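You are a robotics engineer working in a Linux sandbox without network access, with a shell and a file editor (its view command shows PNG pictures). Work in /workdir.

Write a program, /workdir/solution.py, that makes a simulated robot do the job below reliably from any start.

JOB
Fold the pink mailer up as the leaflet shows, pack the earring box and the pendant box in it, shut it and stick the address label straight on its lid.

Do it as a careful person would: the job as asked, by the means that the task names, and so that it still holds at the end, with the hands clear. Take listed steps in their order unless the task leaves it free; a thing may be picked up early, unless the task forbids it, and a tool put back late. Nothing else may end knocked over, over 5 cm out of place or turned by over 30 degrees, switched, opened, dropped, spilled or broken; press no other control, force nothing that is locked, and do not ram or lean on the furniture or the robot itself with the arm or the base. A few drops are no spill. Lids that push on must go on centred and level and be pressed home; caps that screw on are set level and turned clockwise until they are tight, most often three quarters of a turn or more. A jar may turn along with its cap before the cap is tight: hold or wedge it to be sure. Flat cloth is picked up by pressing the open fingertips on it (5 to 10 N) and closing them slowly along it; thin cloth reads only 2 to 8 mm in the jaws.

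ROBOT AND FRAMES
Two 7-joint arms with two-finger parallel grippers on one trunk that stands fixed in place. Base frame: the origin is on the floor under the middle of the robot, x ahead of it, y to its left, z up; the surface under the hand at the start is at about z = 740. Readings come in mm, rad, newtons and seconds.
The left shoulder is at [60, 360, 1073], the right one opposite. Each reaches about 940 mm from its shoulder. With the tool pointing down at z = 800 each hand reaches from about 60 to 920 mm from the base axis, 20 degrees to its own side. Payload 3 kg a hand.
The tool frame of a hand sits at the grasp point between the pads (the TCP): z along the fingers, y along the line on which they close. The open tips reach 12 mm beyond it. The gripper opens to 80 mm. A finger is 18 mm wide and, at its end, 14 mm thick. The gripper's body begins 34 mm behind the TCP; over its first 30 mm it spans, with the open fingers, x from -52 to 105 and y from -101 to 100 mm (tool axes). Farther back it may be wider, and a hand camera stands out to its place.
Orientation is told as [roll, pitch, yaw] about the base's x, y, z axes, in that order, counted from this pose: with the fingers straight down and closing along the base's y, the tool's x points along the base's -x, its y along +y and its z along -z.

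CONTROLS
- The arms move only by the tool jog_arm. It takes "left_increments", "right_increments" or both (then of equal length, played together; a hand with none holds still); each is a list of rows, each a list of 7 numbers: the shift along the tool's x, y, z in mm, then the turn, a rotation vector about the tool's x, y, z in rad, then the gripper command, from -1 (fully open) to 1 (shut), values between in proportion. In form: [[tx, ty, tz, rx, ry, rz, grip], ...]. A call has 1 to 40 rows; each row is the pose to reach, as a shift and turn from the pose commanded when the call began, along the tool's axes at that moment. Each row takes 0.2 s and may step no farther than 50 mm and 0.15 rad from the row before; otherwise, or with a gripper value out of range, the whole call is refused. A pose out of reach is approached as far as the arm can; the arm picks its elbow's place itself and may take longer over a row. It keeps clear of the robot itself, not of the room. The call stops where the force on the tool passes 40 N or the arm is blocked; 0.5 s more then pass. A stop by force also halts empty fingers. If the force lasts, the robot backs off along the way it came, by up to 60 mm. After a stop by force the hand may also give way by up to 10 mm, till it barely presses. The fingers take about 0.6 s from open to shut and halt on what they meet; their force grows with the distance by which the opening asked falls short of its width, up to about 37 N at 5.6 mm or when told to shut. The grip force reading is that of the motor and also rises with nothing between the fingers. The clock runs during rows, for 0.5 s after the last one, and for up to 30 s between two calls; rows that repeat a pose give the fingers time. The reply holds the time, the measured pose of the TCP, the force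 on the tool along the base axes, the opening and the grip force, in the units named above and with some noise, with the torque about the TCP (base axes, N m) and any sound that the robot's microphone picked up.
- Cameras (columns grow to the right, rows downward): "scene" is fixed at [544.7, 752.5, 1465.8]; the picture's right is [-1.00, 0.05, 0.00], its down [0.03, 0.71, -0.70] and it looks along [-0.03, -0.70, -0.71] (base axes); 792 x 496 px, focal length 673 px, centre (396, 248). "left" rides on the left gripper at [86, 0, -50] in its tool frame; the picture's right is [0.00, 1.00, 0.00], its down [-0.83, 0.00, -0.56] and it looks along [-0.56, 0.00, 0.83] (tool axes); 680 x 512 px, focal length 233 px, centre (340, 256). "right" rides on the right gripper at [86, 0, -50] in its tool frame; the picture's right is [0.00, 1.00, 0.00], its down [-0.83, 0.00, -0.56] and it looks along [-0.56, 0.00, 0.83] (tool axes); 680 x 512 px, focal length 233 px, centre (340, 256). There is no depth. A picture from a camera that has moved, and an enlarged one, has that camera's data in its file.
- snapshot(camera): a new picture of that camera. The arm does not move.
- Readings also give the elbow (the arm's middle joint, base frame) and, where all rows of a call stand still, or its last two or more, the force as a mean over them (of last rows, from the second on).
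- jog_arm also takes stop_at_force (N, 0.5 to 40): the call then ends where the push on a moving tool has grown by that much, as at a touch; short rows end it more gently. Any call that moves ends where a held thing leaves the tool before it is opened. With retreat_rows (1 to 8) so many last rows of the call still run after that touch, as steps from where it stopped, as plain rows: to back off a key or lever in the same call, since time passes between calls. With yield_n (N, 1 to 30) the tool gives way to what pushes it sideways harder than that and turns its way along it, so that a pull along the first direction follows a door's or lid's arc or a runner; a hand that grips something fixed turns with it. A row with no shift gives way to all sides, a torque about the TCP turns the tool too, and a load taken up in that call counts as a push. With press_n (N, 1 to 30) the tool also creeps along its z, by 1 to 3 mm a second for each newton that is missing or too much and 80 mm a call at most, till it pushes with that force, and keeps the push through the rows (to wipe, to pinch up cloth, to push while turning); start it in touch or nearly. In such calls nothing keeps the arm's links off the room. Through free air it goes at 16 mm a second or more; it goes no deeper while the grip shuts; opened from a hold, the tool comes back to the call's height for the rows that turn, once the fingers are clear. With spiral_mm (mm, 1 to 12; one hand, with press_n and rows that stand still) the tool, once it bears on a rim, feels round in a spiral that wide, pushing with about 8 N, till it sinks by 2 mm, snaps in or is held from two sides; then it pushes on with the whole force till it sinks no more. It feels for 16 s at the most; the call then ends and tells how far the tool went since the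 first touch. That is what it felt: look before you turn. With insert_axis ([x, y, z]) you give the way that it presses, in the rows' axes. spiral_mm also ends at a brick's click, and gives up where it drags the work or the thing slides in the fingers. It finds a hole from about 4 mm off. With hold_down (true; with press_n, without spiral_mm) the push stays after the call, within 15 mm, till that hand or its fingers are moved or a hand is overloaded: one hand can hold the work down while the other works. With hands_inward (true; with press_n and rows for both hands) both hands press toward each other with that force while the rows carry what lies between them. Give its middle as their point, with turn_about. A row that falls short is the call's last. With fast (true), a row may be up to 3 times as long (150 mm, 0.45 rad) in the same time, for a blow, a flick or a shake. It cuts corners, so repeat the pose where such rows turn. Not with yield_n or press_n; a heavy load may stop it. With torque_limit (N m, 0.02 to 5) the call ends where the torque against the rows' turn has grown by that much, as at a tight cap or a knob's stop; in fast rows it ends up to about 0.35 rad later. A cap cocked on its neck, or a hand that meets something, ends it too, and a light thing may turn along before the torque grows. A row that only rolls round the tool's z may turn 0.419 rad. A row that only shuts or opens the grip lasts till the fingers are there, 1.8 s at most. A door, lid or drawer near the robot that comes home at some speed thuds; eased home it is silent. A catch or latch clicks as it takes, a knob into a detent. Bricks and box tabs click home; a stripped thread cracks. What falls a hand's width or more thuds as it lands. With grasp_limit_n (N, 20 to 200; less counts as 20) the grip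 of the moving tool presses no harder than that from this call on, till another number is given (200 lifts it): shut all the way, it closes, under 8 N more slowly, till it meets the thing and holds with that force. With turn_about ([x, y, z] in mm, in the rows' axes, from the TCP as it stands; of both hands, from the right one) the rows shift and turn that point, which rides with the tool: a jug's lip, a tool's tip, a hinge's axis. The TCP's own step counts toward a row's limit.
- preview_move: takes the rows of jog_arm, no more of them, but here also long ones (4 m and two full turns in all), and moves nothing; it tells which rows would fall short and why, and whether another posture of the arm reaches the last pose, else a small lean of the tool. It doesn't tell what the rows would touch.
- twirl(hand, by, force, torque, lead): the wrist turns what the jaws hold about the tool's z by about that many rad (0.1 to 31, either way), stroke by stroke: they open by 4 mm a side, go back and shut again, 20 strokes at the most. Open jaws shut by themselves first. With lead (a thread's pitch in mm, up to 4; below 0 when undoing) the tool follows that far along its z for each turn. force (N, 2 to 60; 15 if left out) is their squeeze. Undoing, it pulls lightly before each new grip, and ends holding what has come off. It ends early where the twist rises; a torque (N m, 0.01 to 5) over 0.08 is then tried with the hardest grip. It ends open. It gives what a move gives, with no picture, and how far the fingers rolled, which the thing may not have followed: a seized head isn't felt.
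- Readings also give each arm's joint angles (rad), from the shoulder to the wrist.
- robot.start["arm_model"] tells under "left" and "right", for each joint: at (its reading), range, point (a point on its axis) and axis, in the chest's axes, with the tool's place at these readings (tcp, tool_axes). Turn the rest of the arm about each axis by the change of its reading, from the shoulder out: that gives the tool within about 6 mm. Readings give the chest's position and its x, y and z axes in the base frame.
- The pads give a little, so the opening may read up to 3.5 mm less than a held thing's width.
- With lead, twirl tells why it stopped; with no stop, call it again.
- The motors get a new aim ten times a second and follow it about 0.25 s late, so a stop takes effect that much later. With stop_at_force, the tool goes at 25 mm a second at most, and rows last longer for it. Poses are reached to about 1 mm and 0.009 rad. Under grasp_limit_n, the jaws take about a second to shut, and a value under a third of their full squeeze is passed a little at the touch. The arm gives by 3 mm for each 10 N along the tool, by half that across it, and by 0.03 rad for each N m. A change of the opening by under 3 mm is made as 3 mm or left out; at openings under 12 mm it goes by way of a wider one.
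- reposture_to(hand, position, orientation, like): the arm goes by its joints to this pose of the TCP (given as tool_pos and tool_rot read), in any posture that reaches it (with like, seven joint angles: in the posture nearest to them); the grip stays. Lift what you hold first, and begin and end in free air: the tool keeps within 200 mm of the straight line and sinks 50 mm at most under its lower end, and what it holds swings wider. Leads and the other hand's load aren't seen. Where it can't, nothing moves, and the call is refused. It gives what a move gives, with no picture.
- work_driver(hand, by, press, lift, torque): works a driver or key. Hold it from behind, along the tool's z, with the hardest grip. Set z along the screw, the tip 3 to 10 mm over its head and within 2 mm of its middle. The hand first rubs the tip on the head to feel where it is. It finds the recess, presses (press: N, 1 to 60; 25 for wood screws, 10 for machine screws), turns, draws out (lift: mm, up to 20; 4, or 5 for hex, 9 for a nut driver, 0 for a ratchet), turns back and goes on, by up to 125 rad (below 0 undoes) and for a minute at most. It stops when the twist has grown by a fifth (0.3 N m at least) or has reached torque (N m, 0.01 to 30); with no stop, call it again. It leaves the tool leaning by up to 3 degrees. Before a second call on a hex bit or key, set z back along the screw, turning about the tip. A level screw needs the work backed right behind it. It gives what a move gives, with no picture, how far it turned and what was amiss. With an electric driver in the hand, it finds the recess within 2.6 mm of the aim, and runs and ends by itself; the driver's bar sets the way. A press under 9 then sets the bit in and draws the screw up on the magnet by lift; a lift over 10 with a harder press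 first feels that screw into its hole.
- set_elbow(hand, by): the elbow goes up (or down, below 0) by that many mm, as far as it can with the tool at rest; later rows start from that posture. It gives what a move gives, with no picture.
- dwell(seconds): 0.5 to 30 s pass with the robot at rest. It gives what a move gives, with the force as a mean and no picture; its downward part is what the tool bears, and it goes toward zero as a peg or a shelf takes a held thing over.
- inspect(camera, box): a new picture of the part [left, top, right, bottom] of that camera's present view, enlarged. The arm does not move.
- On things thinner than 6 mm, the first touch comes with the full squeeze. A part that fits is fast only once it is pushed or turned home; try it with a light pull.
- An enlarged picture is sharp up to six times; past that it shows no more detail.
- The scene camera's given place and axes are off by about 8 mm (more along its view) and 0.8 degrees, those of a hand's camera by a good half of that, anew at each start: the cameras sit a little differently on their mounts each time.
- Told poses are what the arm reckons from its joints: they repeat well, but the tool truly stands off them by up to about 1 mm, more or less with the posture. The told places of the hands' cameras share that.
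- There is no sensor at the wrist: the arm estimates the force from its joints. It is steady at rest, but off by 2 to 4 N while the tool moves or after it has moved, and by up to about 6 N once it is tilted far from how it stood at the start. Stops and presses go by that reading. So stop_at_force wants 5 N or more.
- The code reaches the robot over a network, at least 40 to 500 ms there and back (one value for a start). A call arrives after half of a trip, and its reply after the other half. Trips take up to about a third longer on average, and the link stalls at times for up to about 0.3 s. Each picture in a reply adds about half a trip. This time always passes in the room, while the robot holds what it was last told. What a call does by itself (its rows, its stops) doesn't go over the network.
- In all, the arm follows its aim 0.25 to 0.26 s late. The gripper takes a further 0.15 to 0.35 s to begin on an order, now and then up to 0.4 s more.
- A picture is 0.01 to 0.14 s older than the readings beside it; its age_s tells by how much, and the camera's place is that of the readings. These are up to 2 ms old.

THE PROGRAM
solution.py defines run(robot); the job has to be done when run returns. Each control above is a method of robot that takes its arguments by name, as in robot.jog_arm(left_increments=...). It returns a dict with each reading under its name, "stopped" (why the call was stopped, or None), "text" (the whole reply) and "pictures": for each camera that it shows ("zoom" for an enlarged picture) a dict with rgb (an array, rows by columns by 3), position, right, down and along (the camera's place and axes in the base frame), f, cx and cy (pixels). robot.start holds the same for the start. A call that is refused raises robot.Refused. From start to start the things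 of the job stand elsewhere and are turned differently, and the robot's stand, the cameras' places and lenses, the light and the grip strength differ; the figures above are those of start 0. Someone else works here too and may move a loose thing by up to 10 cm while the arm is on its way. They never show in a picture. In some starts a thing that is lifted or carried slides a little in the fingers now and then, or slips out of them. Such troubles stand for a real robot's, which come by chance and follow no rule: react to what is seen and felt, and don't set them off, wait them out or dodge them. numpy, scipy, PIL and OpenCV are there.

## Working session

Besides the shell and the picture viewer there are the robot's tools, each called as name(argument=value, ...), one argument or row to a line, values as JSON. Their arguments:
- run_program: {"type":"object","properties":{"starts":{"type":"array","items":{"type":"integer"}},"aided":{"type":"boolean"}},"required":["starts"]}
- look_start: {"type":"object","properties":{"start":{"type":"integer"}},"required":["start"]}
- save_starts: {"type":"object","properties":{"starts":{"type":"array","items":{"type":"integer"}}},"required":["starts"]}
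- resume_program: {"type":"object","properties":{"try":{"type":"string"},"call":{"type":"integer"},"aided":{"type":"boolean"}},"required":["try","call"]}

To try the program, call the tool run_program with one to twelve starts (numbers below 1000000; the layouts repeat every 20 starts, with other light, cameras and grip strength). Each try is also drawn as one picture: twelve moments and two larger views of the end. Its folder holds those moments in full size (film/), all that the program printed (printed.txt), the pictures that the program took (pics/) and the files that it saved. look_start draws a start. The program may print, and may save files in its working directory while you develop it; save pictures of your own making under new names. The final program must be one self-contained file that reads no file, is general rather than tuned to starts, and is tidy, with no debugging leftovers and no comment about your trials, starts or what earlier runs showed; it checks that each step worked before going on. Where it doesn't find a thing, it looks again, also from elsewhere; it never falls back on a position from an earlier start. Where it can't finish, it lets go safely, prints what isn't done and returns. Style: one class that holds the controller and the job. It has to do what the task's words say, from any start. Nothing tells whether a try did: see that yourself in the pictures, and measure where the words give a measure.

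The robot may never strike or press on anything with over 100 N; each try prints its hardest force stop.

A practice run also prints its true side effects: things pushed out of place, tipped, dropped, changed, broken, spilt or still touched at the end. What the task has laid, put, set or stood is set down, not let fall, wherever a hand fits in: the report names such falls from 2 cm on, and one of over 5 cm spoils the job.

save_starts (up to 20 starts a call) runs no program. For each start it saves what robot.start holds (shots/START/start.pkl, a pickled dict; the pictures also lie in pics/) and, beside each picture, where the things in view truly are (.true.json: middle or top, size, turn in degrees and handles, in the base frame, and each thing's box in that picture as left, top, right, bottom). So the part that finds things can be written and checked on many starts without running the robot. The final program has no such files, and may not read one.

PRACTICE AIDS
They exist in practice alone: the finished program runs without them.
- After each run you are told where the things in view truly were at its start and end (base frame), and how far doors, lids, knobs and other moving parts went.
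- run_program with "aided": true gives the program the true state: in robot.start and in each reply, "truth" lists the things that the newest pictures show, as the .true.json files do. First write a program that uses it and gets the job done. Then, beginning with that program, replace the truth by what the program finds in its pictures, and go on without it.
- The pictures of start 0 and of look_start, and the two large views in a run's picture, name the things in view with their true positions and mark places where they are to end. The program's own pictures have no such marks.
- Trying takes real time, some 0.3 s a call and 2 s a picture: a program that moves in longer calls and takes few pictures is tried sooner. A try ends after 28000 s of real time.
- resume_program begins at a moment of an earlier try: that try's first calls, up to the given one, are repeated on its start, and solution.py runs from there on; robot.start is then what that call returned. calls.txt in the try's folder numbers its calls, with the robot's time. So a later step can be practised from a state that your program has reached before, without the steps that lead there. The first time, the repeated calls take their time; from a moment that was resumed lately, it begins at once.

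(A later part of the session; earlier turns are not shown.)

```bash
cd /workdir && cat src/b_vision.py src/dev.py
```

```text
# ---------------------------------------------------------------- vision

# colour -> (weights of log red, green and blue; least step at an edge; level over the background)
COLOURS = {"pink": ((1, -1.5, 0.5), 0.14, 0.16), "purple": ((1, -1.5, 0.5), 0.25, 0.58),
           "teal": ((-1, 1.5, -0.5), 0.25, 0.3), "white": ((0.33, 0.33, 0.33), 0.3, -0.4),
           "pale": ((-1, 1, 0), 0.08, 0.05), "not slate": ((3.3, -1.15, -1.15), 0.5, -1.3)}


def channel(view, colour):
    return view["log"] @ np.float32(COLOURS[colour][0])


def mount(view, error):
    """Correct a view's camera by a shift (mm) and a turn (degrees) in its own axes."""
    position, axes = view["told"]
    view["position"], view["axes"] = position + axes @ error[:3], axes @ turn(error[3:], 1)


def seen_in(view, origin, axes):
    """A view with its camera told in another frame."""
    return dict(view, position=(view["position"] - origin) @ axes, axes=axes.T @ view["axes"])


def project(view, points):
    local = (points - view["position"]) @ view["axes"]
    return view["centre"] + view["f"] * local[..., :2] / np.maximum(local[..., 2:], 5)


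def sample(picture, pixels):
    """Values between pixels; zero beyond the picture."""
    pixels = np.float32(np.clip(pixels, -9, 9999))
    return cv2.remap(picture, pixels[..., 0], pixels[..., 1], cv2.INTER_LINEAR)


def fill(size, polygons, values=None):
    """Paint convex polygons in turn."""
    mask = np.zeros(size, np.uint8)
    for polygon, value in zip(polygons, values or [1] * len(polygons)):
        if len(polygon):
            cv2.fillConvexPoly(mask, cv2.convexHull(np.int32(np.round(polygon * 16))), value, cv2.LINE_8, 4)
    return np.float32(mask)


def draw(view, bodies, values=None):
    """The silhouette of convex bodies in a view."""
    ahead = [body[(body - view["position"]) @ view["axes"][:, 2] > 12] for body in bodies]
    return fill(view["log"].shape[:2], [project(view, body) for body in ahead], values)


def render(view, thing, state):
    """Where a view should show the thing's colour: its panels from far to near, less their cut edges."""
    bodies, values = [], []
    panels = sorted(zip(solids(thing, state), thing["cuts"].values()),
                    key=lambda p: 2 * p[0][:, 2].mean() - np.linalg.norm(p[0].mean(0) - view["position"]))
    for solid, cuts in panels:
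        near = int((view["position"] - solid[0]) @ (solid[1] - solid[0]) > 0)
        bodies += [np.roll(solid, -2 * k, 0)[:4] for k in range(len(cuts))] + [solid[near::2]]
        values += [int(not cut) for cut in cuts] + [1]
    return draw(view, bodies, values)


def evidence(view, colour):
    """+1 where a view shows the colour, -1 where it shows something else, 0 where it is blind."""
    level = view["background"] @ COLOURS[colour][0] + COLOURS[colour][2]
    return np.float32(np.clip((channel(view, colour) - level) * 10, -1, 1) * view["free"])


def contour(view, thing, state):
    """Points of the thing's rims at which its colour ends in a view: panels, places, outward normals."""
    mask, found = render(view, thing, state), []
    for key, (axes, origin) in placed(thing, state).items():
        rims = thing["rims"][key]
        points = rims[:, :3] @ axes.T + origin
        pixels = project(view, points)
        along = project(view, points + rims[:, 3:6] @ axes.T) - pixels
        normals = along[:, ::-1] * (1, -1) / (np.linalg.norm(along, axis=1, keepdims=True) + 1e-9)
        face = thing["half"] * axes[:, 2] * np.sign((view["position"] - origin) @ axes[:, 2])
        for outward in (normals, -normals):
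            farther = ((project(view, points + face) - pixels) * outward).sum(1) > 0
            rim = points + face * np.where(farther | (rims[:, 6] > 0), 1, -1)[:, None]
            across = project(view, rim)[:, None] + outward[:, None] * vec(-3, -1.5, 1.5, 3)[:, None]
            inside = sample(mask, across) > 0.5
            keep = inside[:, :2].all(1) & ~inside[:, 2:].any(1) & (sample(view["free"], across).min(1) > 0.9)
            found += [(key, p, n) for p, n in zip(rim[keep], outward[keep])]
    return found


def edge_offsets(picture, pixels, normals, reach, least_step):
    """How far along each normal the picture falls off, to a fraction of a pixel, and whether it does."""
    steps = np.arange(-reach - 3, reach + 3.1, 0.5)
    line = pixels[:, None] + normals[:, None] * steps[:, None]
    beside = (normals[:, ::-1] * (1, -1))[:, None]
    profile = np.mean([sample(picture, line + beside * k) for k in (-1, 0, 1)], 0)
    fall = cv2.filter2D(profile, -1, np.r_[np.ones(6), 0, -np.ones(6)][None])[:, 6:-6]
    steps = steps[6:-6]
    best = (fall * np.exp(-(steps / reach) ** 2 / 2)).argmax(1)
    window = np.take_along_axis(profile, best[:, None] + np.arange(13), 1)
    high, low = window[:, :3].mean(1), window[:, -3:].mean(1)
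    share = np.clip((window[:, 1:-1] - low[:, None]) / np.maximum(high - low, 0.01)[:, None], -0.2, 1.2)
    return steps[best] + share.sum(1) / 2 - 2.75, (high - low > least_step) & (best > 0) & (best < len(steps) - 1)


def motion(thing, state, key, panels, points):
    """How points on the given panels move for one mm or degree of a state variable."""
    if key in ("x", "y", "z"):
        return np.eye(3)["xyz".index(key)]
    if key in ("yaw", "roll"):
        return np.radians(np.cross(Z if key == "yaw" else turn(Z, state["yaw"]) @ Y, points - middle(state)))
    axes, origin = placed(thing, state)[key]
    carried = {key}
    for name, (parent, *_) in thing["panels"].items():
        if parent in carried:
            carried.add(name)
    _, point, axis, _ = thing["panels"][key]
    moves = np.array([panel in carried for panel in panels])
    return np.radians(np.cross(axes @ axis, points - origin - axes @ point)) * moves[:, None]


def fit(views, thing, guess, slack, mounts=None, reaches=(16, 10, 6, 4, 3, 3)):
    """Fit a thing's silhouette to the views, varying the state variables in slack by about that much.

    With mounts, the cameras' mounting errors are fitted too.  Returns the state, the uncertainty of
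    each variable and the share of the silhouette that the worst view bears out.
    """
    keys, cameras = list(slack), list(mounts or ())
    spread = np.r_[[slack[key] for key in keys], [5, 5, 5, 0.6, 0.6, 0.6] * len(cameras)]
    pictures = [channel(view, thing["colour"]) for view in views]
    state, change = dict(guess), np.zeros(len(spread))
    for reach in reaches:
        slopes, misses, owners = [], [], []
        for number, (view, picture) in enumerate(zip(views, pictures)):
            rim = contour(view, thing, state)
            if len(rim) < 12:
                return guess, slack, 0.0
            panels, points, normals = (np.array(column) for column in zip(*rim))
            offsets, seen = edge_offsets(picture, project(view, points), normals, reach, COLOURS[thing["colour"]][1])
            local = (points - view["position"]) @ view["axes"]
            pull = np.c_[normals, -(normals * local[:, :2]).sum(1) / local[:, 2]] * view["f"] / local[:, 2:]
            columns = [(motion(thing, state, key, panels, points) * (pull @ view["axes"].T)).sum(1) for key in keys]
            columns += [np.c_[-pull, np.radians(np.cross(pull, local))] * (view["camera"] == camera)
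                        for camera in cameras]
            slopes.append(np.column_stack(columns))
            misses.append(np.where(seen, offsets, 1e3))
            owners += [number] * len(rim)
        slopes, misses, step = np.vstack(slopes), np.concatenate(misses), np.zeros(len(spread))
        for power in (1, 1, 2, 2):
            weights = (1 + ((misses - slopes @ step) / max(0.6, reach / 6)) ** 2) ** -power * (misses < 1e3)
            normal = slopes.T @ (slopes * weights[:, None]) + np.diag(spread ** -2.0)
            step = np.linalg.solve(normal, slopes.T @ (weights * misses) - change / spread ** 2)
        change += step
        state.update({key: guess.get(key, 0) + delta for key, delta in zip(keys, change)})
        for camera, error in zip(cameras, change[len(keys):].reshape(-1, 6)):
            mounts[camera] = error.copy()
            for view in views:
                if view["camera"] == camera:
                    mount(view, error)
    borne_out = np.bincount(owners, np.abs(misses - slopes @ step) < 1.5) / np.bincount(owners)
    return state, dict(zip(keys, np.sqrt(np.diag(np.linalg.inv(normal))))), borne_out.min()


def best_fit(*fits):
    return max(fits, key=lambda found: found[2])


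def scan(views, thing, state, key, angles):
    """The hinge angle at which the silhouette agrees best with the views; ties go to the expected one."""
    pictures = [evidence(view, thing["colour"]) for view in views]

    def score(angle):
        agreement = sum((render(view, thing, {**state, key: angle}) * picture).sum()
                        for view, picture in zip(views, pictures))
        return agreement - 2 * abs(angle - state[key])
    return max([state[key], *angles], key=score)


def search(view, thing, guess, reach, turns, surround=None):
    """The best place for a thing within reach of a guess, from a top view of what the camera sees."""
    cell, size = 3.0, 110 if thing is MAILER else 45
    eye, level = view["position"], guess["z"] + thing["half"]
    count = size + int(reach / cell)
    grid = np.stack(np.meshgrid(*[np.arange(-count, count + 1) * cell] * 2, [level]), -1)[:, :, 0]
    ground = sample(evidence(view, (surround or thing)["colour"]), project(view, grid + (guess["x"], guess["y"], 0)))

    def shadow(body, state):
        cast = [eye + (points - eye) * (level - eye[2]) / np.minimum(points[:, 2:] - eye[2], -20)
                for points in solids(body, state)]
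        return fill((2 * size + 1,) * 2, [(points[:, :2] - (state["x"], state["y"])) / cell + size for points in cast])

    best = -np.inf, guess
    for yaw in guess["yaw"] + turns:
        state = dict(guess, yaw=yaw)
        inside = shadow(thing, state)
        around = (shadow(surround, state) if surround else cv2.dilate(inside, np.ones((9, 9)))) * (1 - inside)
        scores = cv2.matchTemplate(ground, inside / inside.sum() - around / around.sum(), cv2.TM_CCORR)
        _, score, _, (column, row) = cv2.minMaxLoc(scores)
        if score > best[0]:
            best = score, dict(state, x=guess["x"] + (column + size - count) * cell,
                               y=guess["y"] + (row + size - count) * cell)
    return best[1]


def locate(view, thing, guess, reach, **slack):
    """A jewellery box or the label at a guess, else within reach of it; None if it is not there."""
    slack = dict(x=15, y=15, yaw=15, **slack)
    state, _, share = fit([view], thing, guess, slack)
    if share < 0.75:
        turns = np.arange(-180, 180, 5) if thing is LABEL else np.arange(-90, 90, 5)
        guess = search(view, thing, guess, reach, turns, FEEDER_TOP if thing is LABEL else None)
        state, _, share = best_fit((state, _, share), fit([view], thing, guess, slack))
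    return state if share > 0.45 else None


def locate_fallen(views, box):
    """A jewellery box anywhere on the left or middle of the table, flat or leaning; None if it is not there."""
    pictures = [evidence(view, box["colour"]) for view in views]
    grid = np.mgrid[340:780:4, -200:520:4, TABLE + 12:TABLE + 50:6].reshape(3, 110, -1).T
    votes = np.array([sample(cv2.GaussianBlur(np.maximum(picture, 0), (0, 0), 10), project(view, grid)).ravel()
                      for view, picture in zip(views, pictures)])
    best = np.sqrt(votes).sum(0).argmax()
    seen = [(view, picture) for view, picture, vote in zip(views, pictures, votes[:, best]) if vote > 0.2]
    if len(seen) < 2:
        return None

    def score(state):
        return sum((draw(view, solids(box, state)) * picture).sum() for view, picture in seen)
    centre, fits = dict(zip("xyz", grid.reshape(-1, 3)[best])), []
    for pitch in range(-75, 76, 25):
        guess = max((dict(centre, yaw=FACING + yaw, base=pitch) for yaw in range(-90, 90, 15)), key=score)
        fits.append(fit([view for view, _ in seen], box, guess, dict(x=15, y=15, z=15, yaw=15, base=15, roll=15))[0])
    state = max(fits, key=score)
    return state if score(state) > 0 else None


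def table_edge(views):
    """The x at which the darker floor gives way to the table."""
    grid = np.stack(np.meshgrid(range(250, 450), range(-450, 450, 4), [TABLE]), -1)[:, :, 0]
    rise = 0
    for view in views:
        pixels = project(view, grid)
        light, seen = sample(view["log"], pixels).mean(2), sample(view["free"], pixels) > 0.9
        rise += (np.clip(light[:, 4:] - light[:, :-4], -0.3, 0.3) * seen[:, 4:] * seen[:, :-4]).sum(0)
    return 252.0 + rise.argmax()




# ================= dev wrapper (not part of the final program)
import pickle, sys, traceback, inspect as _insp
np.set_printoptions(suppress=True,precision=1,linewidth=250)
_LOG=open('log.txt','w')
def _p(*a): _LOG.write(' '.join(map(str,a))+'\n'); _LOG.flush()
_print=print
def print(*a): _p('PRINT',*a); _print(*a)
_ab=lambda k:''.join(w[0] for w in k.split())
_RG=[[-2.86,2.86],[-1.73,1.73],[-2.86,2.86],[0.1,3.04],[-2.86,2.86],[-0.576,3.12],[-3.65,2.08]]
class _Robot:
    def __init__(s,r): s.r=r; s.n=0; s.start=r.start; s.Refused=r.Refused; s.th={}; s.pic=None; s.fresh={}
    def __getattr__(s,k):
        def f(**kw):
            o=getattr(s.r,k)(**kw); s.n+=1
            if o.get('stopped'): _p(' STOP',s.n,k,o['stopped'],'|',','.join(f'{f.function}:{f.lineno}' for f in _insp.stack(0)[3:7]))
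            for l in o['text'].split('\n'):
                if 'heard' in l: _p(' HEARD',s.n,k,l)
            t=o.get('truth') or []
            if isinstance(t,dict): t=t['things']
            if k in('snapshot','inspect'): s.fresh={x['name']:x for x in t}; s.pic=list(o['pictures'].values())[0]
            s.th.update({x['name']:x for x in t})
            return o
        return f
class Dev(Job):
    KEEP=('aim','gap','mounts','backgrounds','mailer','doubt','clicks','origin','axes')
    def steps(s):
        S=Job.steps(s); return S[FIRST:LAST]
    def recover(s,c):
        _p('RECOVER',s.robot.n)
        for k in('left','right','scene'): s.robot.snapshot(camera=k)
        Job.recover(s,c)
    def attempt(s,name,step,arguments):
        i=[x[0] for x in Job.steps(s)].index(name)
        s.states[i]=(s.robot.n,pickle.dumps({k:v for k,v in s.__dict__.items() if k not in('robot','reading','states','track','seen','stage')}).hex()); pickle.dump(s.states,open('states.pkl','wb'))
        s.stage=i; _p(f'=== {i} {name} #{s.robot.n} t={s.reading["time_s"]:.0f}')
        ok=Job.attempt(s,name,step,arguments); pickle.dump(s.track,open('track.pkl','wb'))
        if ok and i+1==LAST:
            s.states[i+1]=(s.robot.n,pickle.dumps({k:v for k,v in s.__dict__.items() if k not in('robot','reading','states','track','seen','stage')}).hex()); pickle.dump(s.states,open('states.pkl','wb'))
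        if not ok:
            for c in('left','right','scene'): s.robot.snapshot(camera=c)
        return ok
    def line(s): return ','.join(f'{f.function}:{f.lineno}' for f in _insp.stack(0)[2:] if f.function not in('go','shift','grip','rise','follow','measure','look','view','find'))  .split(',attempt')[0].split(',run:')[0]
    def follow(s,hand,poses,step=30,**kw):
        a=s.aim[hand]; fr=(s.origin,s.axes)
        try: return Job.follow(s,hand,poses,step,**kw)
        finally:
            o=s.reading; g=LEFT if hand==RIGHT else RIGHT; f=lambda k:(vec(*o[k+'_force'])@s.axes).round().astype(int)
            s.track.append((s.stage,hand,a,[(s.origin+s.axes@p[0],None if p[1] is None else s.axes@p[1],*p[2:]) for p in poses],s.gap[hand],s.aim[g],s.gap[g],o[hand+'_joint angles'],fr))
            m=[min(q-a,c-q) for q,(a,c) in zip(o[hand+'_joint angles'],_RG)]
            _p(f" m#{s.robot.n} {s.line()} {hand[0]}{s.tip(hand)} e{s.give(hand)} a{np.degrees(Rotation.from_matrix(s.aim[hand][1].T@s.measured(hand)[1]).magnitude()):.1f} F{f(hand)} g{o[hand+'_finger_gap']:.1f} oF{f(g)} q{np.argmin(m)+1}:{min(m):.2f}",o['stopped'] or '',*[l for l in o['text'].split('\n') if 'heard' in l or 'short' in l])
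    def view(s,hand):
        v=Job.view(s,hand); v['n']=s.robot.n
        s.seen[s.robot.n]=dict(view={k:x for k,x in v.items() if k not in('log','free')},hands={h:(s.measured(h),s.reading[h+'_finger_gap']) for h in s.aim},truth=s.robot.fresh,mailer=dict(s.mailer),where=s.line())
        s.seen[s.robot.n]['jpg']=cv2.imencode('.png',s.robot.pic['rgb'])[1]
        pickle.dump(s.seen.pop(s.robot.n),open(f'view{s.robot.n:04d}.pkl','wb'))
        return v
    def measure(s,views,expected,*a,**k):
        st,d,sh=r=Job.measure(s,views,expected,*a,**k); T=s.robot.fresh; t=T.get('pink mailer')
        pickle.dump((expected,r),open(f'fit{s.robot.n:04d}.pkl','wb'))
        tr=lambda k:('%.0f'%T['pink mailer '+k]['now'] if 'pink mailer '+k in T else '?')
        _p(f" L#{s.robot.n} {s.line()} {views[-1]['camera'][0]} sh{sh:.2f} ({st['x']:.1f},{st['y']:.1f},{st['yaw']:.1f})±{max(d['x'],d['y']):.1f}",(f"err{vec(st['x'],st['y'],st['yaw'])-(*t['centre'][:2],t['yaw'])} tilt{t['tilt']}" if t else ''),
           *[f"{_ab(k)}{'*' if k in expected else ''}={st[k]:.0f}±{d.get(k,0):.0f}/{tr(k)}" for k in MAILER['panels'] if k in st and (k in expected or tr(k)!='?' and abs(st[k]-float(tr(k)))>3)])
        return r
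    def label_slip(s):
        r=Job.label_slip(s); _p(' SLIP',s.robot.n,{k:round(float(v),1) for k,v in r.items()}); return r
    def find(s,hand,thing,guess,reach,**k):
        st=Job.find(s,hand,thing,guess,reach,**k); t=s.robot.fresh.get(thing['name'].replace('label','address label'))
        _p(f" F#{s.robot.n} {s.line()} {thing['name']}",st and vec(st['x'],st['y'],st['yaw'],st['z']-740,st.get('base',0)),'err',st and t and vec(st['x'],st['y'],st['yaw'])-(*t['centre'][:2],t['yaw']))
        return st
def run(robot):
    r=_Robot(robot); j=Dev(r); j.states={}; j.track=[]; j.seen={}; j.stage=FIRST
    if RESUME: r.n=RESUME[0]; j.__dict__.update(pickle.loads(bytes.fromhex(RESUME[1])))
    try: exp(j) if 'exp' in globals() else j.run()
    except Exception: _p(traceback.format_exc())
    _p('mounts',j.mounts,'t=%.0f'%j.reading['time_s'])
def pv(s,hand,poses,gap=None):
    tip,axes=s.aim[hand]; rows=[]
    for t,a,*g in poses:
        t=s.origin+s.axes@t; a=axes if a is None else s.axes@a
        rows.append(np.r_[(t-TIP*a[:,2]-tip)@axes+TIP*Z,Rotation.from_matrix(axes.T@a).as_rotvec(),1-(g[0] if g else s.gap[hand])/40].tolist())
    return s.robot.preview_move(**{hand+'_increments':rows})['text']
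def probe(s,hand,tag=''):
    s.robot.snapshot(camera=hand); _p('PROBE',tag,*[f"{_ab(k[12:])}={v['now']:.0f}" for k,v in sorted(s.robot.fresh.items()) if 'now' in v and abs(v['now'])>1])

def mark(s,key):
    s.states[key]=(s.robot.n,pickle.dumps({k:v for k,v in s.__dict__.items() if k not in('robot','reading','states','track','seen','stage')}).hex()); pickle.dump(s.states,open('states.pkl','wb'))
def pr(s,tag='',side=1,cam=None):
    T={}
    for c in cam or (HAND[side],):
        s.robot.snapshot(camera=c); T.update(s.robot.fresh)
    t=T.get('pink mailer'); g=lambda k:('%.0f'%T['pink mailer '+k]['now'] if 'pink mailer '+k in T else '?'); h=HAND[side]
    _p('PROBE',tag,'o/t/i',*[g(part(side,k)) for k in WALL_PARTS],t and ('tilt',t['tilt'],'off',s.local(dict(zip('xyz',t['centre']))).round(1).tolist(),float(round(t['yaw']-s.mailer['yaw'],1))),'ff',s.reading[h+'_finger_force'])

def pl(s,tag='',cam=LEFT):
    s.robot.snapshot(camera=cam); T=s.robot.fresh; t=T.get('pink mailer'); g=lambda k:('%.0f'%T['pink mailer '+k]['now'] if 'pink mailer '+k in T else '?')
    _p('PROBE',tag,'bw/lid/tuck',g('back wall'),g('lid'),g('tuck flap'),'wings',g('left lid wing'),g('right lid wing'),t and ('tilt',t['tilt'],'off',s.local(dict(zip('xyz',t['centre']))).round(1).tolist(),float(round(t['yaw']-s.mailer['yaw'],1))),'F',(vec(*s.reading['right_force'])@s.axes).round(),'ff',s.reading['right_finger_force'])
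```

```bash
cd /workdir && sed -n 1,460p src/d_job.py
```

```text
# ---------------------------------------------------------------- the job

class Job:
    RAISE_PLACE = (517, 30, -80)
    ROLL_PLACE = (460, 80, -105)
    PACK_PLACE = (520, 30, -90)

    def __init__(self, robot):
        self.robot = robot
        self.reading = robot.start
        self.aim = {hand: self.measured(hand) for hand in (LEFT, RIGHT)}
        self.gap = {LEFT: 80, RIGHT: 80}
        self.mounts = {LEFT: np.zeros(6), RIGHT: np.zeros(6)}
        self.backgrounds = {}
        self.mailer = {}
        self.fold_place = None
        self.failures = self.clicks = 0     # both count from the beginning of a step
        self.packed = []            # how far right of the tray's middle the packed boxes lie
        self.taken_from = {}        # for each hand that carries something, the frame and pose to put it back
        self.work_at(0, 0, FACING)

    def steps(self):
        """Each step's name, its action and the creases that it bends."""
        walls = {side: [part(side, name) for name in WALL_PARTS] for side in HAND}
        back = ["base", "back wall", "right back ear"]
        return [
            ("find the mailer", self.survey, []),
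            ("draw the mailer near", self.draw_near, []),
            ("fold the front wall up", self.fold_front_wall, ["front wall", "left front ear", "right front ear"]),
            ("fold the right front ear in", partial(self.fold_front_ear, 1), ["front wall", "right front ear"]),
            ("fold the right back ear in", partial(self.fold_back_ear, 1), ["right back ear"]),
            ("fold the left front ear in", partial(self.fold_front_ear, -1), ["front wall", "left front ear"]),
            ("fold the left back ear in", partial(self.fold_back_ear, -1), ["left back ear"]),
            ("crease the left wall", self.crease_left_wall, walls[-1]),
            ("crease the back wall", self.crease_back_wall, back),
            ("raise the back wall and lock the left wall", self.lock_left_wall, back + walls[-1]),
            ("turn the right back ear in again", self.refold_back_ear, ["right back ear"]),
            ("lock the right wall", self.lock_right_wall, walls[1]),
            ("set the tray square", self.set_square, []),
            ("pack the pendant box", partial(self.pack, PENDANT_BOX), []),
            ("pack the earring box", partial(self.pack, EARRING_BOX), []),
            ("fold the tuck flap and right lid wing", self.fold_tuck_and_wing, ["lid", "tuck flap", "right lid wing"]),
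            ("fold the left lid wing", self.fold_left_wing, ["lid", "tuck flap", "left lid wing"]),
            ("shut the lid", self.shut_lid, ["lid", "tuck flap"]),
            ("stick the label on", self.stick_label, []),
            ("press the label down", self.press_label, []),
        ]

    def run(self):
        steps = self.steps()
        for number, step in enumerate(steps):
            if not self.attempt(*step):
                self.let_go()
                print("Not done:", "; ".join(name for name, *_ in steps[number:]))
                return
        print("The mailer is folded, packed, shut and labelled.")

    def attempt(self, name, action, creases):
        self.failures = self.clicks = 0
        while self.failures < 4:
            try:
                if self.failures:
                    self.recover(creases)
                action()
                return True
            except (Trouble, self.robot.Refused) as trouble:
                print(f"Could not {name}: {trouble}")
                self.failures += 1
        return False

    def recover(self, creases):
        """Let go of all but the label, and see from both sides where the mailer is and how its creases stand."""
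        self.let_go(keep=[RIGHT])
        if self.fold_place is None:
            return
        views = [self.view(hand) for hand in (LEFT, RIGHT)]
        for _ in range(2):
            self.mailer = self.measure(views, {key: self.mailer.get(key, 0) for key in creases})[0]
        self.work_on(self.mailer)
        if self.mailer.get("left outer wall", 0) < 10 and self.way_to(self.fold_place) > 20:
            self.draw_near()

    def let_go(self, keep=()):
        """Put back what is carried, back the open hands out along their fingers and park them."""
        for hand in (LEFT, RIGHT):
            self.aim[hand] = self.measured(hand)
            with suppress(Trouble, self.robot.Refused):
                if hand in self.taken_from and hand not in keep:
                    self.put_back(hand)
                if hand not in self.taken_from:
                    self.grip(hand, np.clip(self.reading[f"{hand}_finger_gap"] + 6, 26, 80), grasp_limit_n=200)
                back = -self.aim[hand][1][:, 2] @ self.axes
                self.shift(hand, 15 * back, step=3)
                self.shift(hand, 50 * back, step=12)
        for side, hand in HAND.items():
            with suppress(Trouble, self.robot.Refused):
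                self.rise(hand, 240 if self.mailer.get("back wall", 0) > 40 else 150)
            with suppress(Trouble, self.robot.Refused):
                self.park(side)

    def put_back(self, hand):
        place, tip, axes = self.taken_from.pop(hand)
        self.rise(hand, tip[2] + 75)
        self.work_on(place)
        self.go(hand, tip + 75 * Z, axes, step=20)
        self.go(hand, tip + 15 * Z, step=10)
        self.go(hand, tip + 2 * Z, step=2)

    # ---- moving

    def work_at(self, x, y, yaw):
        self.origin, self.axes = vec(x, y, TABLE), turn(Z, yaw)

    def work_on(self, state):
        self.work_at(state["x"], state["y"], state["yaw"])

    def measured(self, hand):
        """The fingertips' place and the tool axes in the base frame."""
        axes = Rotation.from_euler("xyz", self.reading[f"{hand}_tool_rot"]).as_matrix() @ FLAT_TOOL
        return vec(*self.reading[f"{hand}_tool_pos"]) + TIP * axes[:, 2], axes

    def tip(self, hand):
        return (self.aim[hand][0] - self.origin) @ self.axes

    def local(self, state):
        """A thing's middle in the working frame."""
        return (middle(state) - self.origin) @ self.axes

    def state_at(self, point):
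        """The state of a thing that lies square to the mailer at a point of the working frame."""
        return dict(zip("xyz", self.origin + self.axes @ point), yaw=self.mailer["yaw"])

    def give(self, hand):
        """How far the fingertips are pushed off their aim."""
        return (self.measured(hand)[0] - self.aim[hand][0]) @ self.axes

    def hear(self, reading):
        self.reading = reading
        for hand in self.aim:
            if f"({hand} hand)" in (reading["stopped"] or ""):
                self.aim[hand] = self.measured(hand)
        self.clicks += sum(line.count("click") for line in reading["text"].splitlines() if "heard" in line)

    def wait(self, seconds):
        self.hear(self.robot.dwell(seconds=seconds))

    def follow(self, hand, poses, step=30, **options):
        """Move through poses of the working frame in rows of at most step mm; long rows are for free air."""
        targets = [(*self.aim[hand], self.gap[hand])]
        for tip, axes, *gap in poses:
            self.gap[hand] = gap[0] if gap else self.gap[hand]
            axes = targets[-1][1] if axes is None else self.axes @ axes
            targets += between(hand, targets[-1], (self.origin + self.axes @ tip, axes, self.gap[hand]), step)
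        self.play(hand, targets[1:], **options)
        if np.linalg.norm(targets[-1][0] - targets[-2][0]) > 7:
            self.settle(hand)

    def play(self, hand, targets, **options):
        """Send targets of the base frame as rows; slow rows are taken up again after a jolt."""
        jolts = 0
        while targets:
            batch, (tip, axes) = targets[:40], self.aim[hand]
            rows = [np.r_[(t - TIP * a[:, 2] - tip) @ axes + TIP * Z, Rotation.from_matrix(axes.T @ a).as_rotvec(),
                          1 - gap / 40].tolist() for t, a, gap in batch]
            self.hear(self.robot.jog_arm(**{f"{hand}_increments": rows}, **options))
            self.aim[hand], done = batch[-1][:2], len(batch)
            stopped = self.reading["stopped"]
            short = re.search(r"row (\d+):.*?short by ([\d.]+) mm", self.reading["text"])
            if stopped:
                self.aim[hand] = self.measured(hand)
                row = re.search(r"row (\d+)", stopped)
                done = int(row[1]) - 1 if row else len(batch) - 1
                if "left the tool" not in stopped:
                    jolts += 1
                    if jolts > 2 or np.linalg.norm(np.diff([[0] * 7] + rows, axis=0)[done, :3]) > 10:
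                        raise Stopped(f"the {hand} hand was {stopped}")
                    done = min(range(done, max(done - 10, -1), -1),
                               key=lambda k: round(np.linalg.norm(batch[k][0] - self.aim[hand][0])))
            elif short:
                self.aim[hand], done = self.measured(hand), int(short[1])
                if float(short[2]) > 12:
                    raise Trouble(f"the {hand} hand falls {short[2]} mm short")
            targets = targets[done:]
            if targets:
                targets[:1] = between(hand, self.aim[hand], targets[0], 45)

    def settle(self, hand):
        """An arm that has given way under a load keeps that offset; take it out while the hand is free."""
        (tip, axes), (real_tip, real_axes) = self.aim[hand], self.measured(hand)
        turned = Rotation.from_matrix(axes.T @ real_axes).magnitude() > 0.012
        if turned or np.linalg.norm(real_tip - tip) > 1.8:
            self.aim[hand] = real_tip, real_axes if turned else axes
            self.follow(hand, [((tip - self.origin) @ self.axes, self.axes.T @ axes)], step=5)

    def go(self, hand, tip, axes=None, gap=None, step=30, **options):
        self.follow(hand, [(vec(*tip), axes, self.gap[hand] if gap is None else gap)], step, **options)

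    def shift(self, hand, by, step=30, **options):
        self.go(hand, self.tip(hand) + by, step=step, **options)

    def grip(self, hand, gap, **options):
        self.follow(hand, [(self.tip(hand), None, gap)] * 3, **options)

    def pinch(self, hand, thickness=3):
        """Shut the fingers on card and make sure that it is there."""
        self.grip(hand, 0)
        if not thickness - 2 < self.reading[f"{hand}_finger_gap"] < thickness + 3:
            raise Trouble(f"the {hand} hand has missed the card")

    def press(self, hand, tip):
        """Bear slowly on something, aiming at a point within it; the arm's give sets the force."""
        with suppress(Stopped):
            self.go(hand, tip, step=1.5)

    def rise(self, hand, height=130):
        self.shift(hand, 8 * Z, step=4)
        self.shift(hand, max(12, height - self.tip(hand)[2]) * Z)

    def park(self, side):
        """Hold a hand high over its own side of the table, in a posture that keeps the forearms apart."""
        hand, spot = HAND[side], vec(480, -side * 330, TABLE + 260)
        gap = self.gap[hand] if hand in self.taken_from else 80
        self.go(hand, (spot - self.origin) @ self.axes, self.axes.T @ FLAT_TOOL, gap, step=45)
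        if np.abs(self.reading[f"{hand}_joint angles"] - POSTURE).max() > 0.06:
            self.hear(self.robot.reposture_to(hand=hand, position=(spot + TIP * Z).tolist(), orientation=[0, 0, 0],
                                              like=POSTURE.tolist()))

    def hold_down(self, hand, u, v, lean, depth, hover=100):
        """Pin the card to the table with the open fingertips, the hand leaning toward the back."""
        if self.way_to(self.fold_place) > 45:
            raise Trouble("the mailer has moved off its place")
        axes = turn(X, -lean) @ DOWN
        self.follow(hand, [(vec(u, v, z + sink(axes)), axes, 80) for z in (hover, 7)])
        self.go(hand, (u, v, sink(axes) - depth), step=1.5)

    def haul(self, hand, poses, place):
        """Go through poses on the mailer while taking it along to a place."""
        start = vec(*(self.mailer[key] for key in ("x", "y", "yaw")))
        moved = []
        for number, (tip, axes) in enumerate(poses, 1):
            x, y, yaw = start + (place - start) * number / len(poses)
            frame = turn(Z, yaw)
            moved.append(((vec(x, y, TABLE) + frame @ tip - self.origin) @ self.axes, self.axes.T @ frame @ axes))
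        self.follow(hand, moved)
        self.mailer.update(zip(("x", "y", "yaw"), place))
        self.work_on(self.mailer)

    def way_to(self, place):
        """How far the mailer is from a place, in mm, with a degree counting as three."""
        x, y, yaw = place
        return max(np.hypot(x - self.mailer["x"], y - self.mailer["y"]), 3 * abs(yaw - self.mailer["yaw"]))

    # ---- looking

    def view(self, hand):
        """A picture from a hand at rest, with the corrected camera and the part that the hands leave free."""
        self.wait(0.5)
        picture = self.robot.snapshot(camera=hand)["pictures"][hand]
        view = dict(camera=hand, f=picture["f"], centre=vec(picture["cx"], picture["cy"]) - 0.5,
                    told=(vec(*picture["position"]), np.c_[picture["right"], picture["down"], picture["along"]]),
                    log=np.log(np.float32(picture["rgb"]) + 8))
        mount(view, self.mounts[hand])
        hands = [body for each in self.aim for body in
                 hand_solids(*self.measured(each), self.reading[f"{each}_finger_gap"])[:5 if each == hand else 7]]
        view["free"] = np.pad(1 - draw(view, hands)[4:-4, 4:-4], 4)
        if hand not in self.backgrounds:
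            table = project(view, np.stack(np.meshgrid(range(380, 860, 8), range(-520, 520, 8), [TABLE]), -1)[:, :, 0])
            self.backgrounds[hand] = np.median(sample(view["log"], table)[sample(view["free"], table) > 0.9], 0)
        view["background"] = self.backgrounds[hand]
        return view

    def measure(self, views, expected):
        """Fit the mailer to views; expected gives the angles of hinges that may have changed much."""
        guess = {**self.mailer, **expected}
        slack = {key: 3 for key in MAILER["panels"] if key in guess}
        slack.update(dict.fromkeys(expected, 12), x=15, y=15, yaw=6)
        state, doubt, share = fit(views, MAILER, guess, slack)
        if share < 0.6:
            guess = search(views[-1], MAILER, guess, 130, np.arange(-45, 46, 3))
            state, doubt, share = best_fit((state, doubt, share), fit(views, MAILER, guess, slack))
        state.update(expected)
        for key in expected:
            state[key] = scan(views, MAILER, state, key, range(*HINGE_RANGES.get(key, (0, 125)), 3))
        return fit(views, MAILER, state, slack, reaches=(5, 4, 3, 3))

    def look(self, hand, expected=None):
        """Find the mailer anew, from farther up if need be, and work in its frame."""
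        for _ in range(3):
            state, doubt, share = self.measure([self.view(hand)], expected or {})
            if share > 0.5 and max(doubt["x"], doubt["y"], doubt["yaw"] * 2) < 1.5:
                self.mailer = state
                self.work_on(state)
                return
            self.shift(hand, 40 * Z)
        raise Trouble("the mailer is not seen as expected")

    def angle(self, crease):
        return self.mailer.get(crease, 0)

    def require(self, crease, least):
        """Make sure that a crease stays bent so far; before giving up, look at it from elsewhere."""
        if self.angle(crease) < least:
            self.recover([crease])
        if self.angle(crease) < least:
            raise Trouble(f"the {crease} stands at {self.angle(crease):.0f} degrees")

    def survey(self):
        """Find the flat mailer and, from several views of it, the hand cameras' mounting errors."""
        for side in HAND:
            self.park(side)
        self.work_at(0, 0, FACING)
        views, finds = [], []
        ahead, slack = dict(x=550, y=0, z=TABLE + 1.5, yaw=FACING), dict(x=20, y=20, yaw=8)
        for side, hand in HAND.items():
            views.append(self.view(hand))
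            self.go(hand, (side * 70, 450, 250), DOWN, step=45)
            views.append(self.view(hand))
            finds.append(fit(views[-1:], MAILER, search(views[-1], MAILER, ahead, 250, np.arange(-180, 180, 4)), slack))
            for u, v, yaw in ((130, 560, 90), (-40, 520, -55)):
                self.go(hand, (side * u, v, 230), turn(Z, side * yaw) @ DOWN, step=45)
                views.append(self.view(hand))
            self.park(side)
        self.mailer, _, share = fit(views, MAILER, best_fit(*finds)[0], slack, self.mounts)
        if share < 0.6:
            raise Trouble("the views of the flat mailer do not agree")
        self.fold_place = vec(table_edge(views) + 74, -4, FACING + 7)
        self.work_on(self.mailer)

    def find(self, hand, thing, guess, reach, **slack):
        return locate(self.view(hand), thing, guess, reach, **slack)

    def close_in(self, hand, thing, height, viewpoints, hovers, **slack):
        """Find a thing from one of the viewpoints, then come near by the hovers while it is seen to lie still."""
        for x, y, z in viewpoints:
            self.work_at(x, y, FACING)
            self.go(hand, (0, 0, z), DOWN, gap=80, step=45)
            state, reached = self.find(hand, thing, dict(x=x + 30, y=y, z=TABLE + height, yaw=FACING), 250), 0
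            for _ in range(8):
                if state is None:
                    break
                self.work_on(state)
                if reached == len(hovers):
                    return state
                self.follow(hand, hovers[reached])
                before, state = state, self.find(hand, thing, state, 130, **slack)
                reached += 1
                if state is None or np.hypot(state["x"] - before["x"], state["y"] - before["y"]) > 10:
                    self.shift(hand, max(0, z - 50 - self.tip(hand)[2]) * Z)
                    reached = 0
        raise Trouble(f"the {thing['name']} is not found")

    # ---- folding the tray

    def draw_near(self):
        """Slide the blank square to the table's edge, pressing on the wall top that lies farther from it."""
        side = 1 if self.mailer["yaw"] > FACING else -1
        hand, place = HAND[side], self.fold_place
        axes = turn(Y, -side * 20) @ tool(-Z, side * X)
        spot = vec(side * 155, 0, sink(axes) - 0.5)
        for _ in range(5):
            self.go(hand, (side * 110, 0, 150), turn(Y, side * 20) @ axes, gap=80, step=45)
            self.look(hand)
            way = self.way_to(place)
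            if way < 6:
                self.park(side)
                return
            self.follow(hand, [(spot + 60 * Z, axes), (spot + 8 * Z, axes)])
            self.go(hand, spot, step=1.5)
            here = vec(*(self.mailer[key] for key in ("x", "y", "yaw")))
            self.haul(hand, [(spot, axes)] * int(way / 3 + 1), here + (place - here) * 1.12)
            self.rise(hand, 60)
        raise Trouble("the mailer does not follow the hand")

    def feel_edge(self, hand, at, reach, low, preload):
        """Close in on a flat flap's edge till it pushes the finger back by preload; returns the flap's reach."""
        outward, out = at(1, 0)[0] - at(0, 0)[0], reach - preload
        for _ in range(5):
            self.follow(hand, [at(out, low)], step=2)
            give = self.give(hand) @ outward
            if give > preload - 0.6:
                return out + give
            out -= max(1, preload - give)
        raise Trouble("no edge is felt")

    def lift_edge(self, hand, at, now, reach, bite, preload, relief, angle, hover=80):
        """Bear on a flap's edge with a finger and swing the flap up; returns its reach."""
        bite, preload = bite + 0.3 * self.failures, preload + 0.3 * self.failures
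        self.follow(hand, [at(reach + 6, hover), at(reach + 6, 5)])
        self.follow(hand, [at(reach + 6, 1.5 - bite)], step=2)
        if now < 8:
            reach = self.feel_edge(hand, at, reach, 1.5 - bite, preload)
        self.follow(hand, [at(*flap_arc(reach - preload * max(0, 1 - a / 50) + relief * min(a / 90, 1), bite, a)
                              + (0, 1.5 * max(0, 1 - a / 30))) for a in [1.5, 3, 5, 7.5, *span(10, angle, 3.5)]])
        return reach

    def fold_front_wall(self):
        self.go(LEFT, (-130, -70, 120), tool(-Z, -X), gap=0, step=45)
        self.go(RIGHT, (85, 26, 130), DOWN, step=45)
        self.look(RIGHT)
        self.hold_down(RIGHT, 85, 26, 8, 4.5)
        at = finger_face(vec(-63, -54, 0), -Y, -X, -7)
        reach = self.lift_edge(LEFT, at, self.angle("front wall"), 61, 10, 1.4, 0, 156, hover=50)
        self.wait(7)
        self.follow(LEFT, [at(*flap_arc(reach, 10, a)) for a in span(151, 70, 6)])
        self.rise(LEFT)
        self.rise(RIGHT)
        self.look(LEFT, {"front wall": 86, "left front ear": -15, "right front ear": -15})
        self.require("front wall", 80)

    def fold_front_ear(self, side):
        hand, other, ear = HAND[side], HAND[-side], part(side, "front ear")
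        self.go(hand, (side * 160, -54, 130))
        self.go(other, (-side * 60, 165, 130), DOWN)
        self.go(hand, (side * 120, -10, 130), tool(-Z, side * X), gap=36)
        self.look(hand, {ear: self.angle(ear)})
        self.hold_down(other, -side * 60, 168, 4, 3)
        wall, now = self.angle("front wall"), self.angle(ear)
        self.follow(hand, [front_ear_pinch(side, wall, now, 56)])
        self.follow(hand, [front_ear_pinch(side, wall, now)], step=12)
        self.pinch(hand)
        self.follow(hand, [front_ear_pinch(side, 87, a) for a in span(now, 150, 5.5)])
        self.wait(6)
        self.follow(hand, [front_ear_pinch(side, 87, a) for a in span(150, 90, 6)])
        self.grip(hand, 30)
        self.follow(hand, [front_ear_pinch(side, 87, 90, 56)])
        self.rise(other)
        self.go(hand, (side * 70, -10, 115))
        self.look(hand, {ear: 86, "front wall": 86})
        self.go(hand, (side * 170, 0, 130), DOWN)
        self.require(ear, 80)

    def fold_back_ear(self, side):
        hand, other, ear = HAND[side], HAND[-side], part(side, "back ear")
        self.go(other, (-side * 116, 26, 130))
        self.go(hand, (side * 110, 83, 130), DOWN, gap=80)
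        self.look(hand)
        self.hold_down(other, -side * 116, 26, 4, 4.5)
        reach = 50
        if self.angle(ear) < 14:
            at = finger_face(vec(side * 80, 83, 0), side * X, -Y, -2.5, 80)
            reach = self.lift_edge(hand, at, self.angle(ear), reach, 1.5, 3.2, 1, 46)
            self.wait(1)
            self.shift(hand, vec(side * 15, 0, 0), step=5)
        at = finger_face(vec(side * 80, 83, 0), side * X, -Y, 0, 46)
        self.follow(hand, [at(reach + 4, 30), at(reach + 4, 8)], step=10)
        most = 140 if side > 0 else 150
        self.follow(hand, [at(*flap_arc(reach, 11, a)) for a in span(20, most, 4.5)])
        self.wait(6)
        self.follow(hand, [at(*flap_arc(reach, 11, a)) for a in span(most - 5, 70, 8)])
        self.rise(hand, 110)
        self.go(hand, (side * 70, 130, 120))
        self.look(hand, {ear: 0.58 * most})
        self.go(hand, (side * 170, 40, 130))
        self.rise(other)
        self.require(ear, 0.58 * most - 7)

    def curl(self, side):
        return self.angle(part(side, "wall top")) + self.angle(part(side, "inner wall"))

    def curl_wall(self, side):
```

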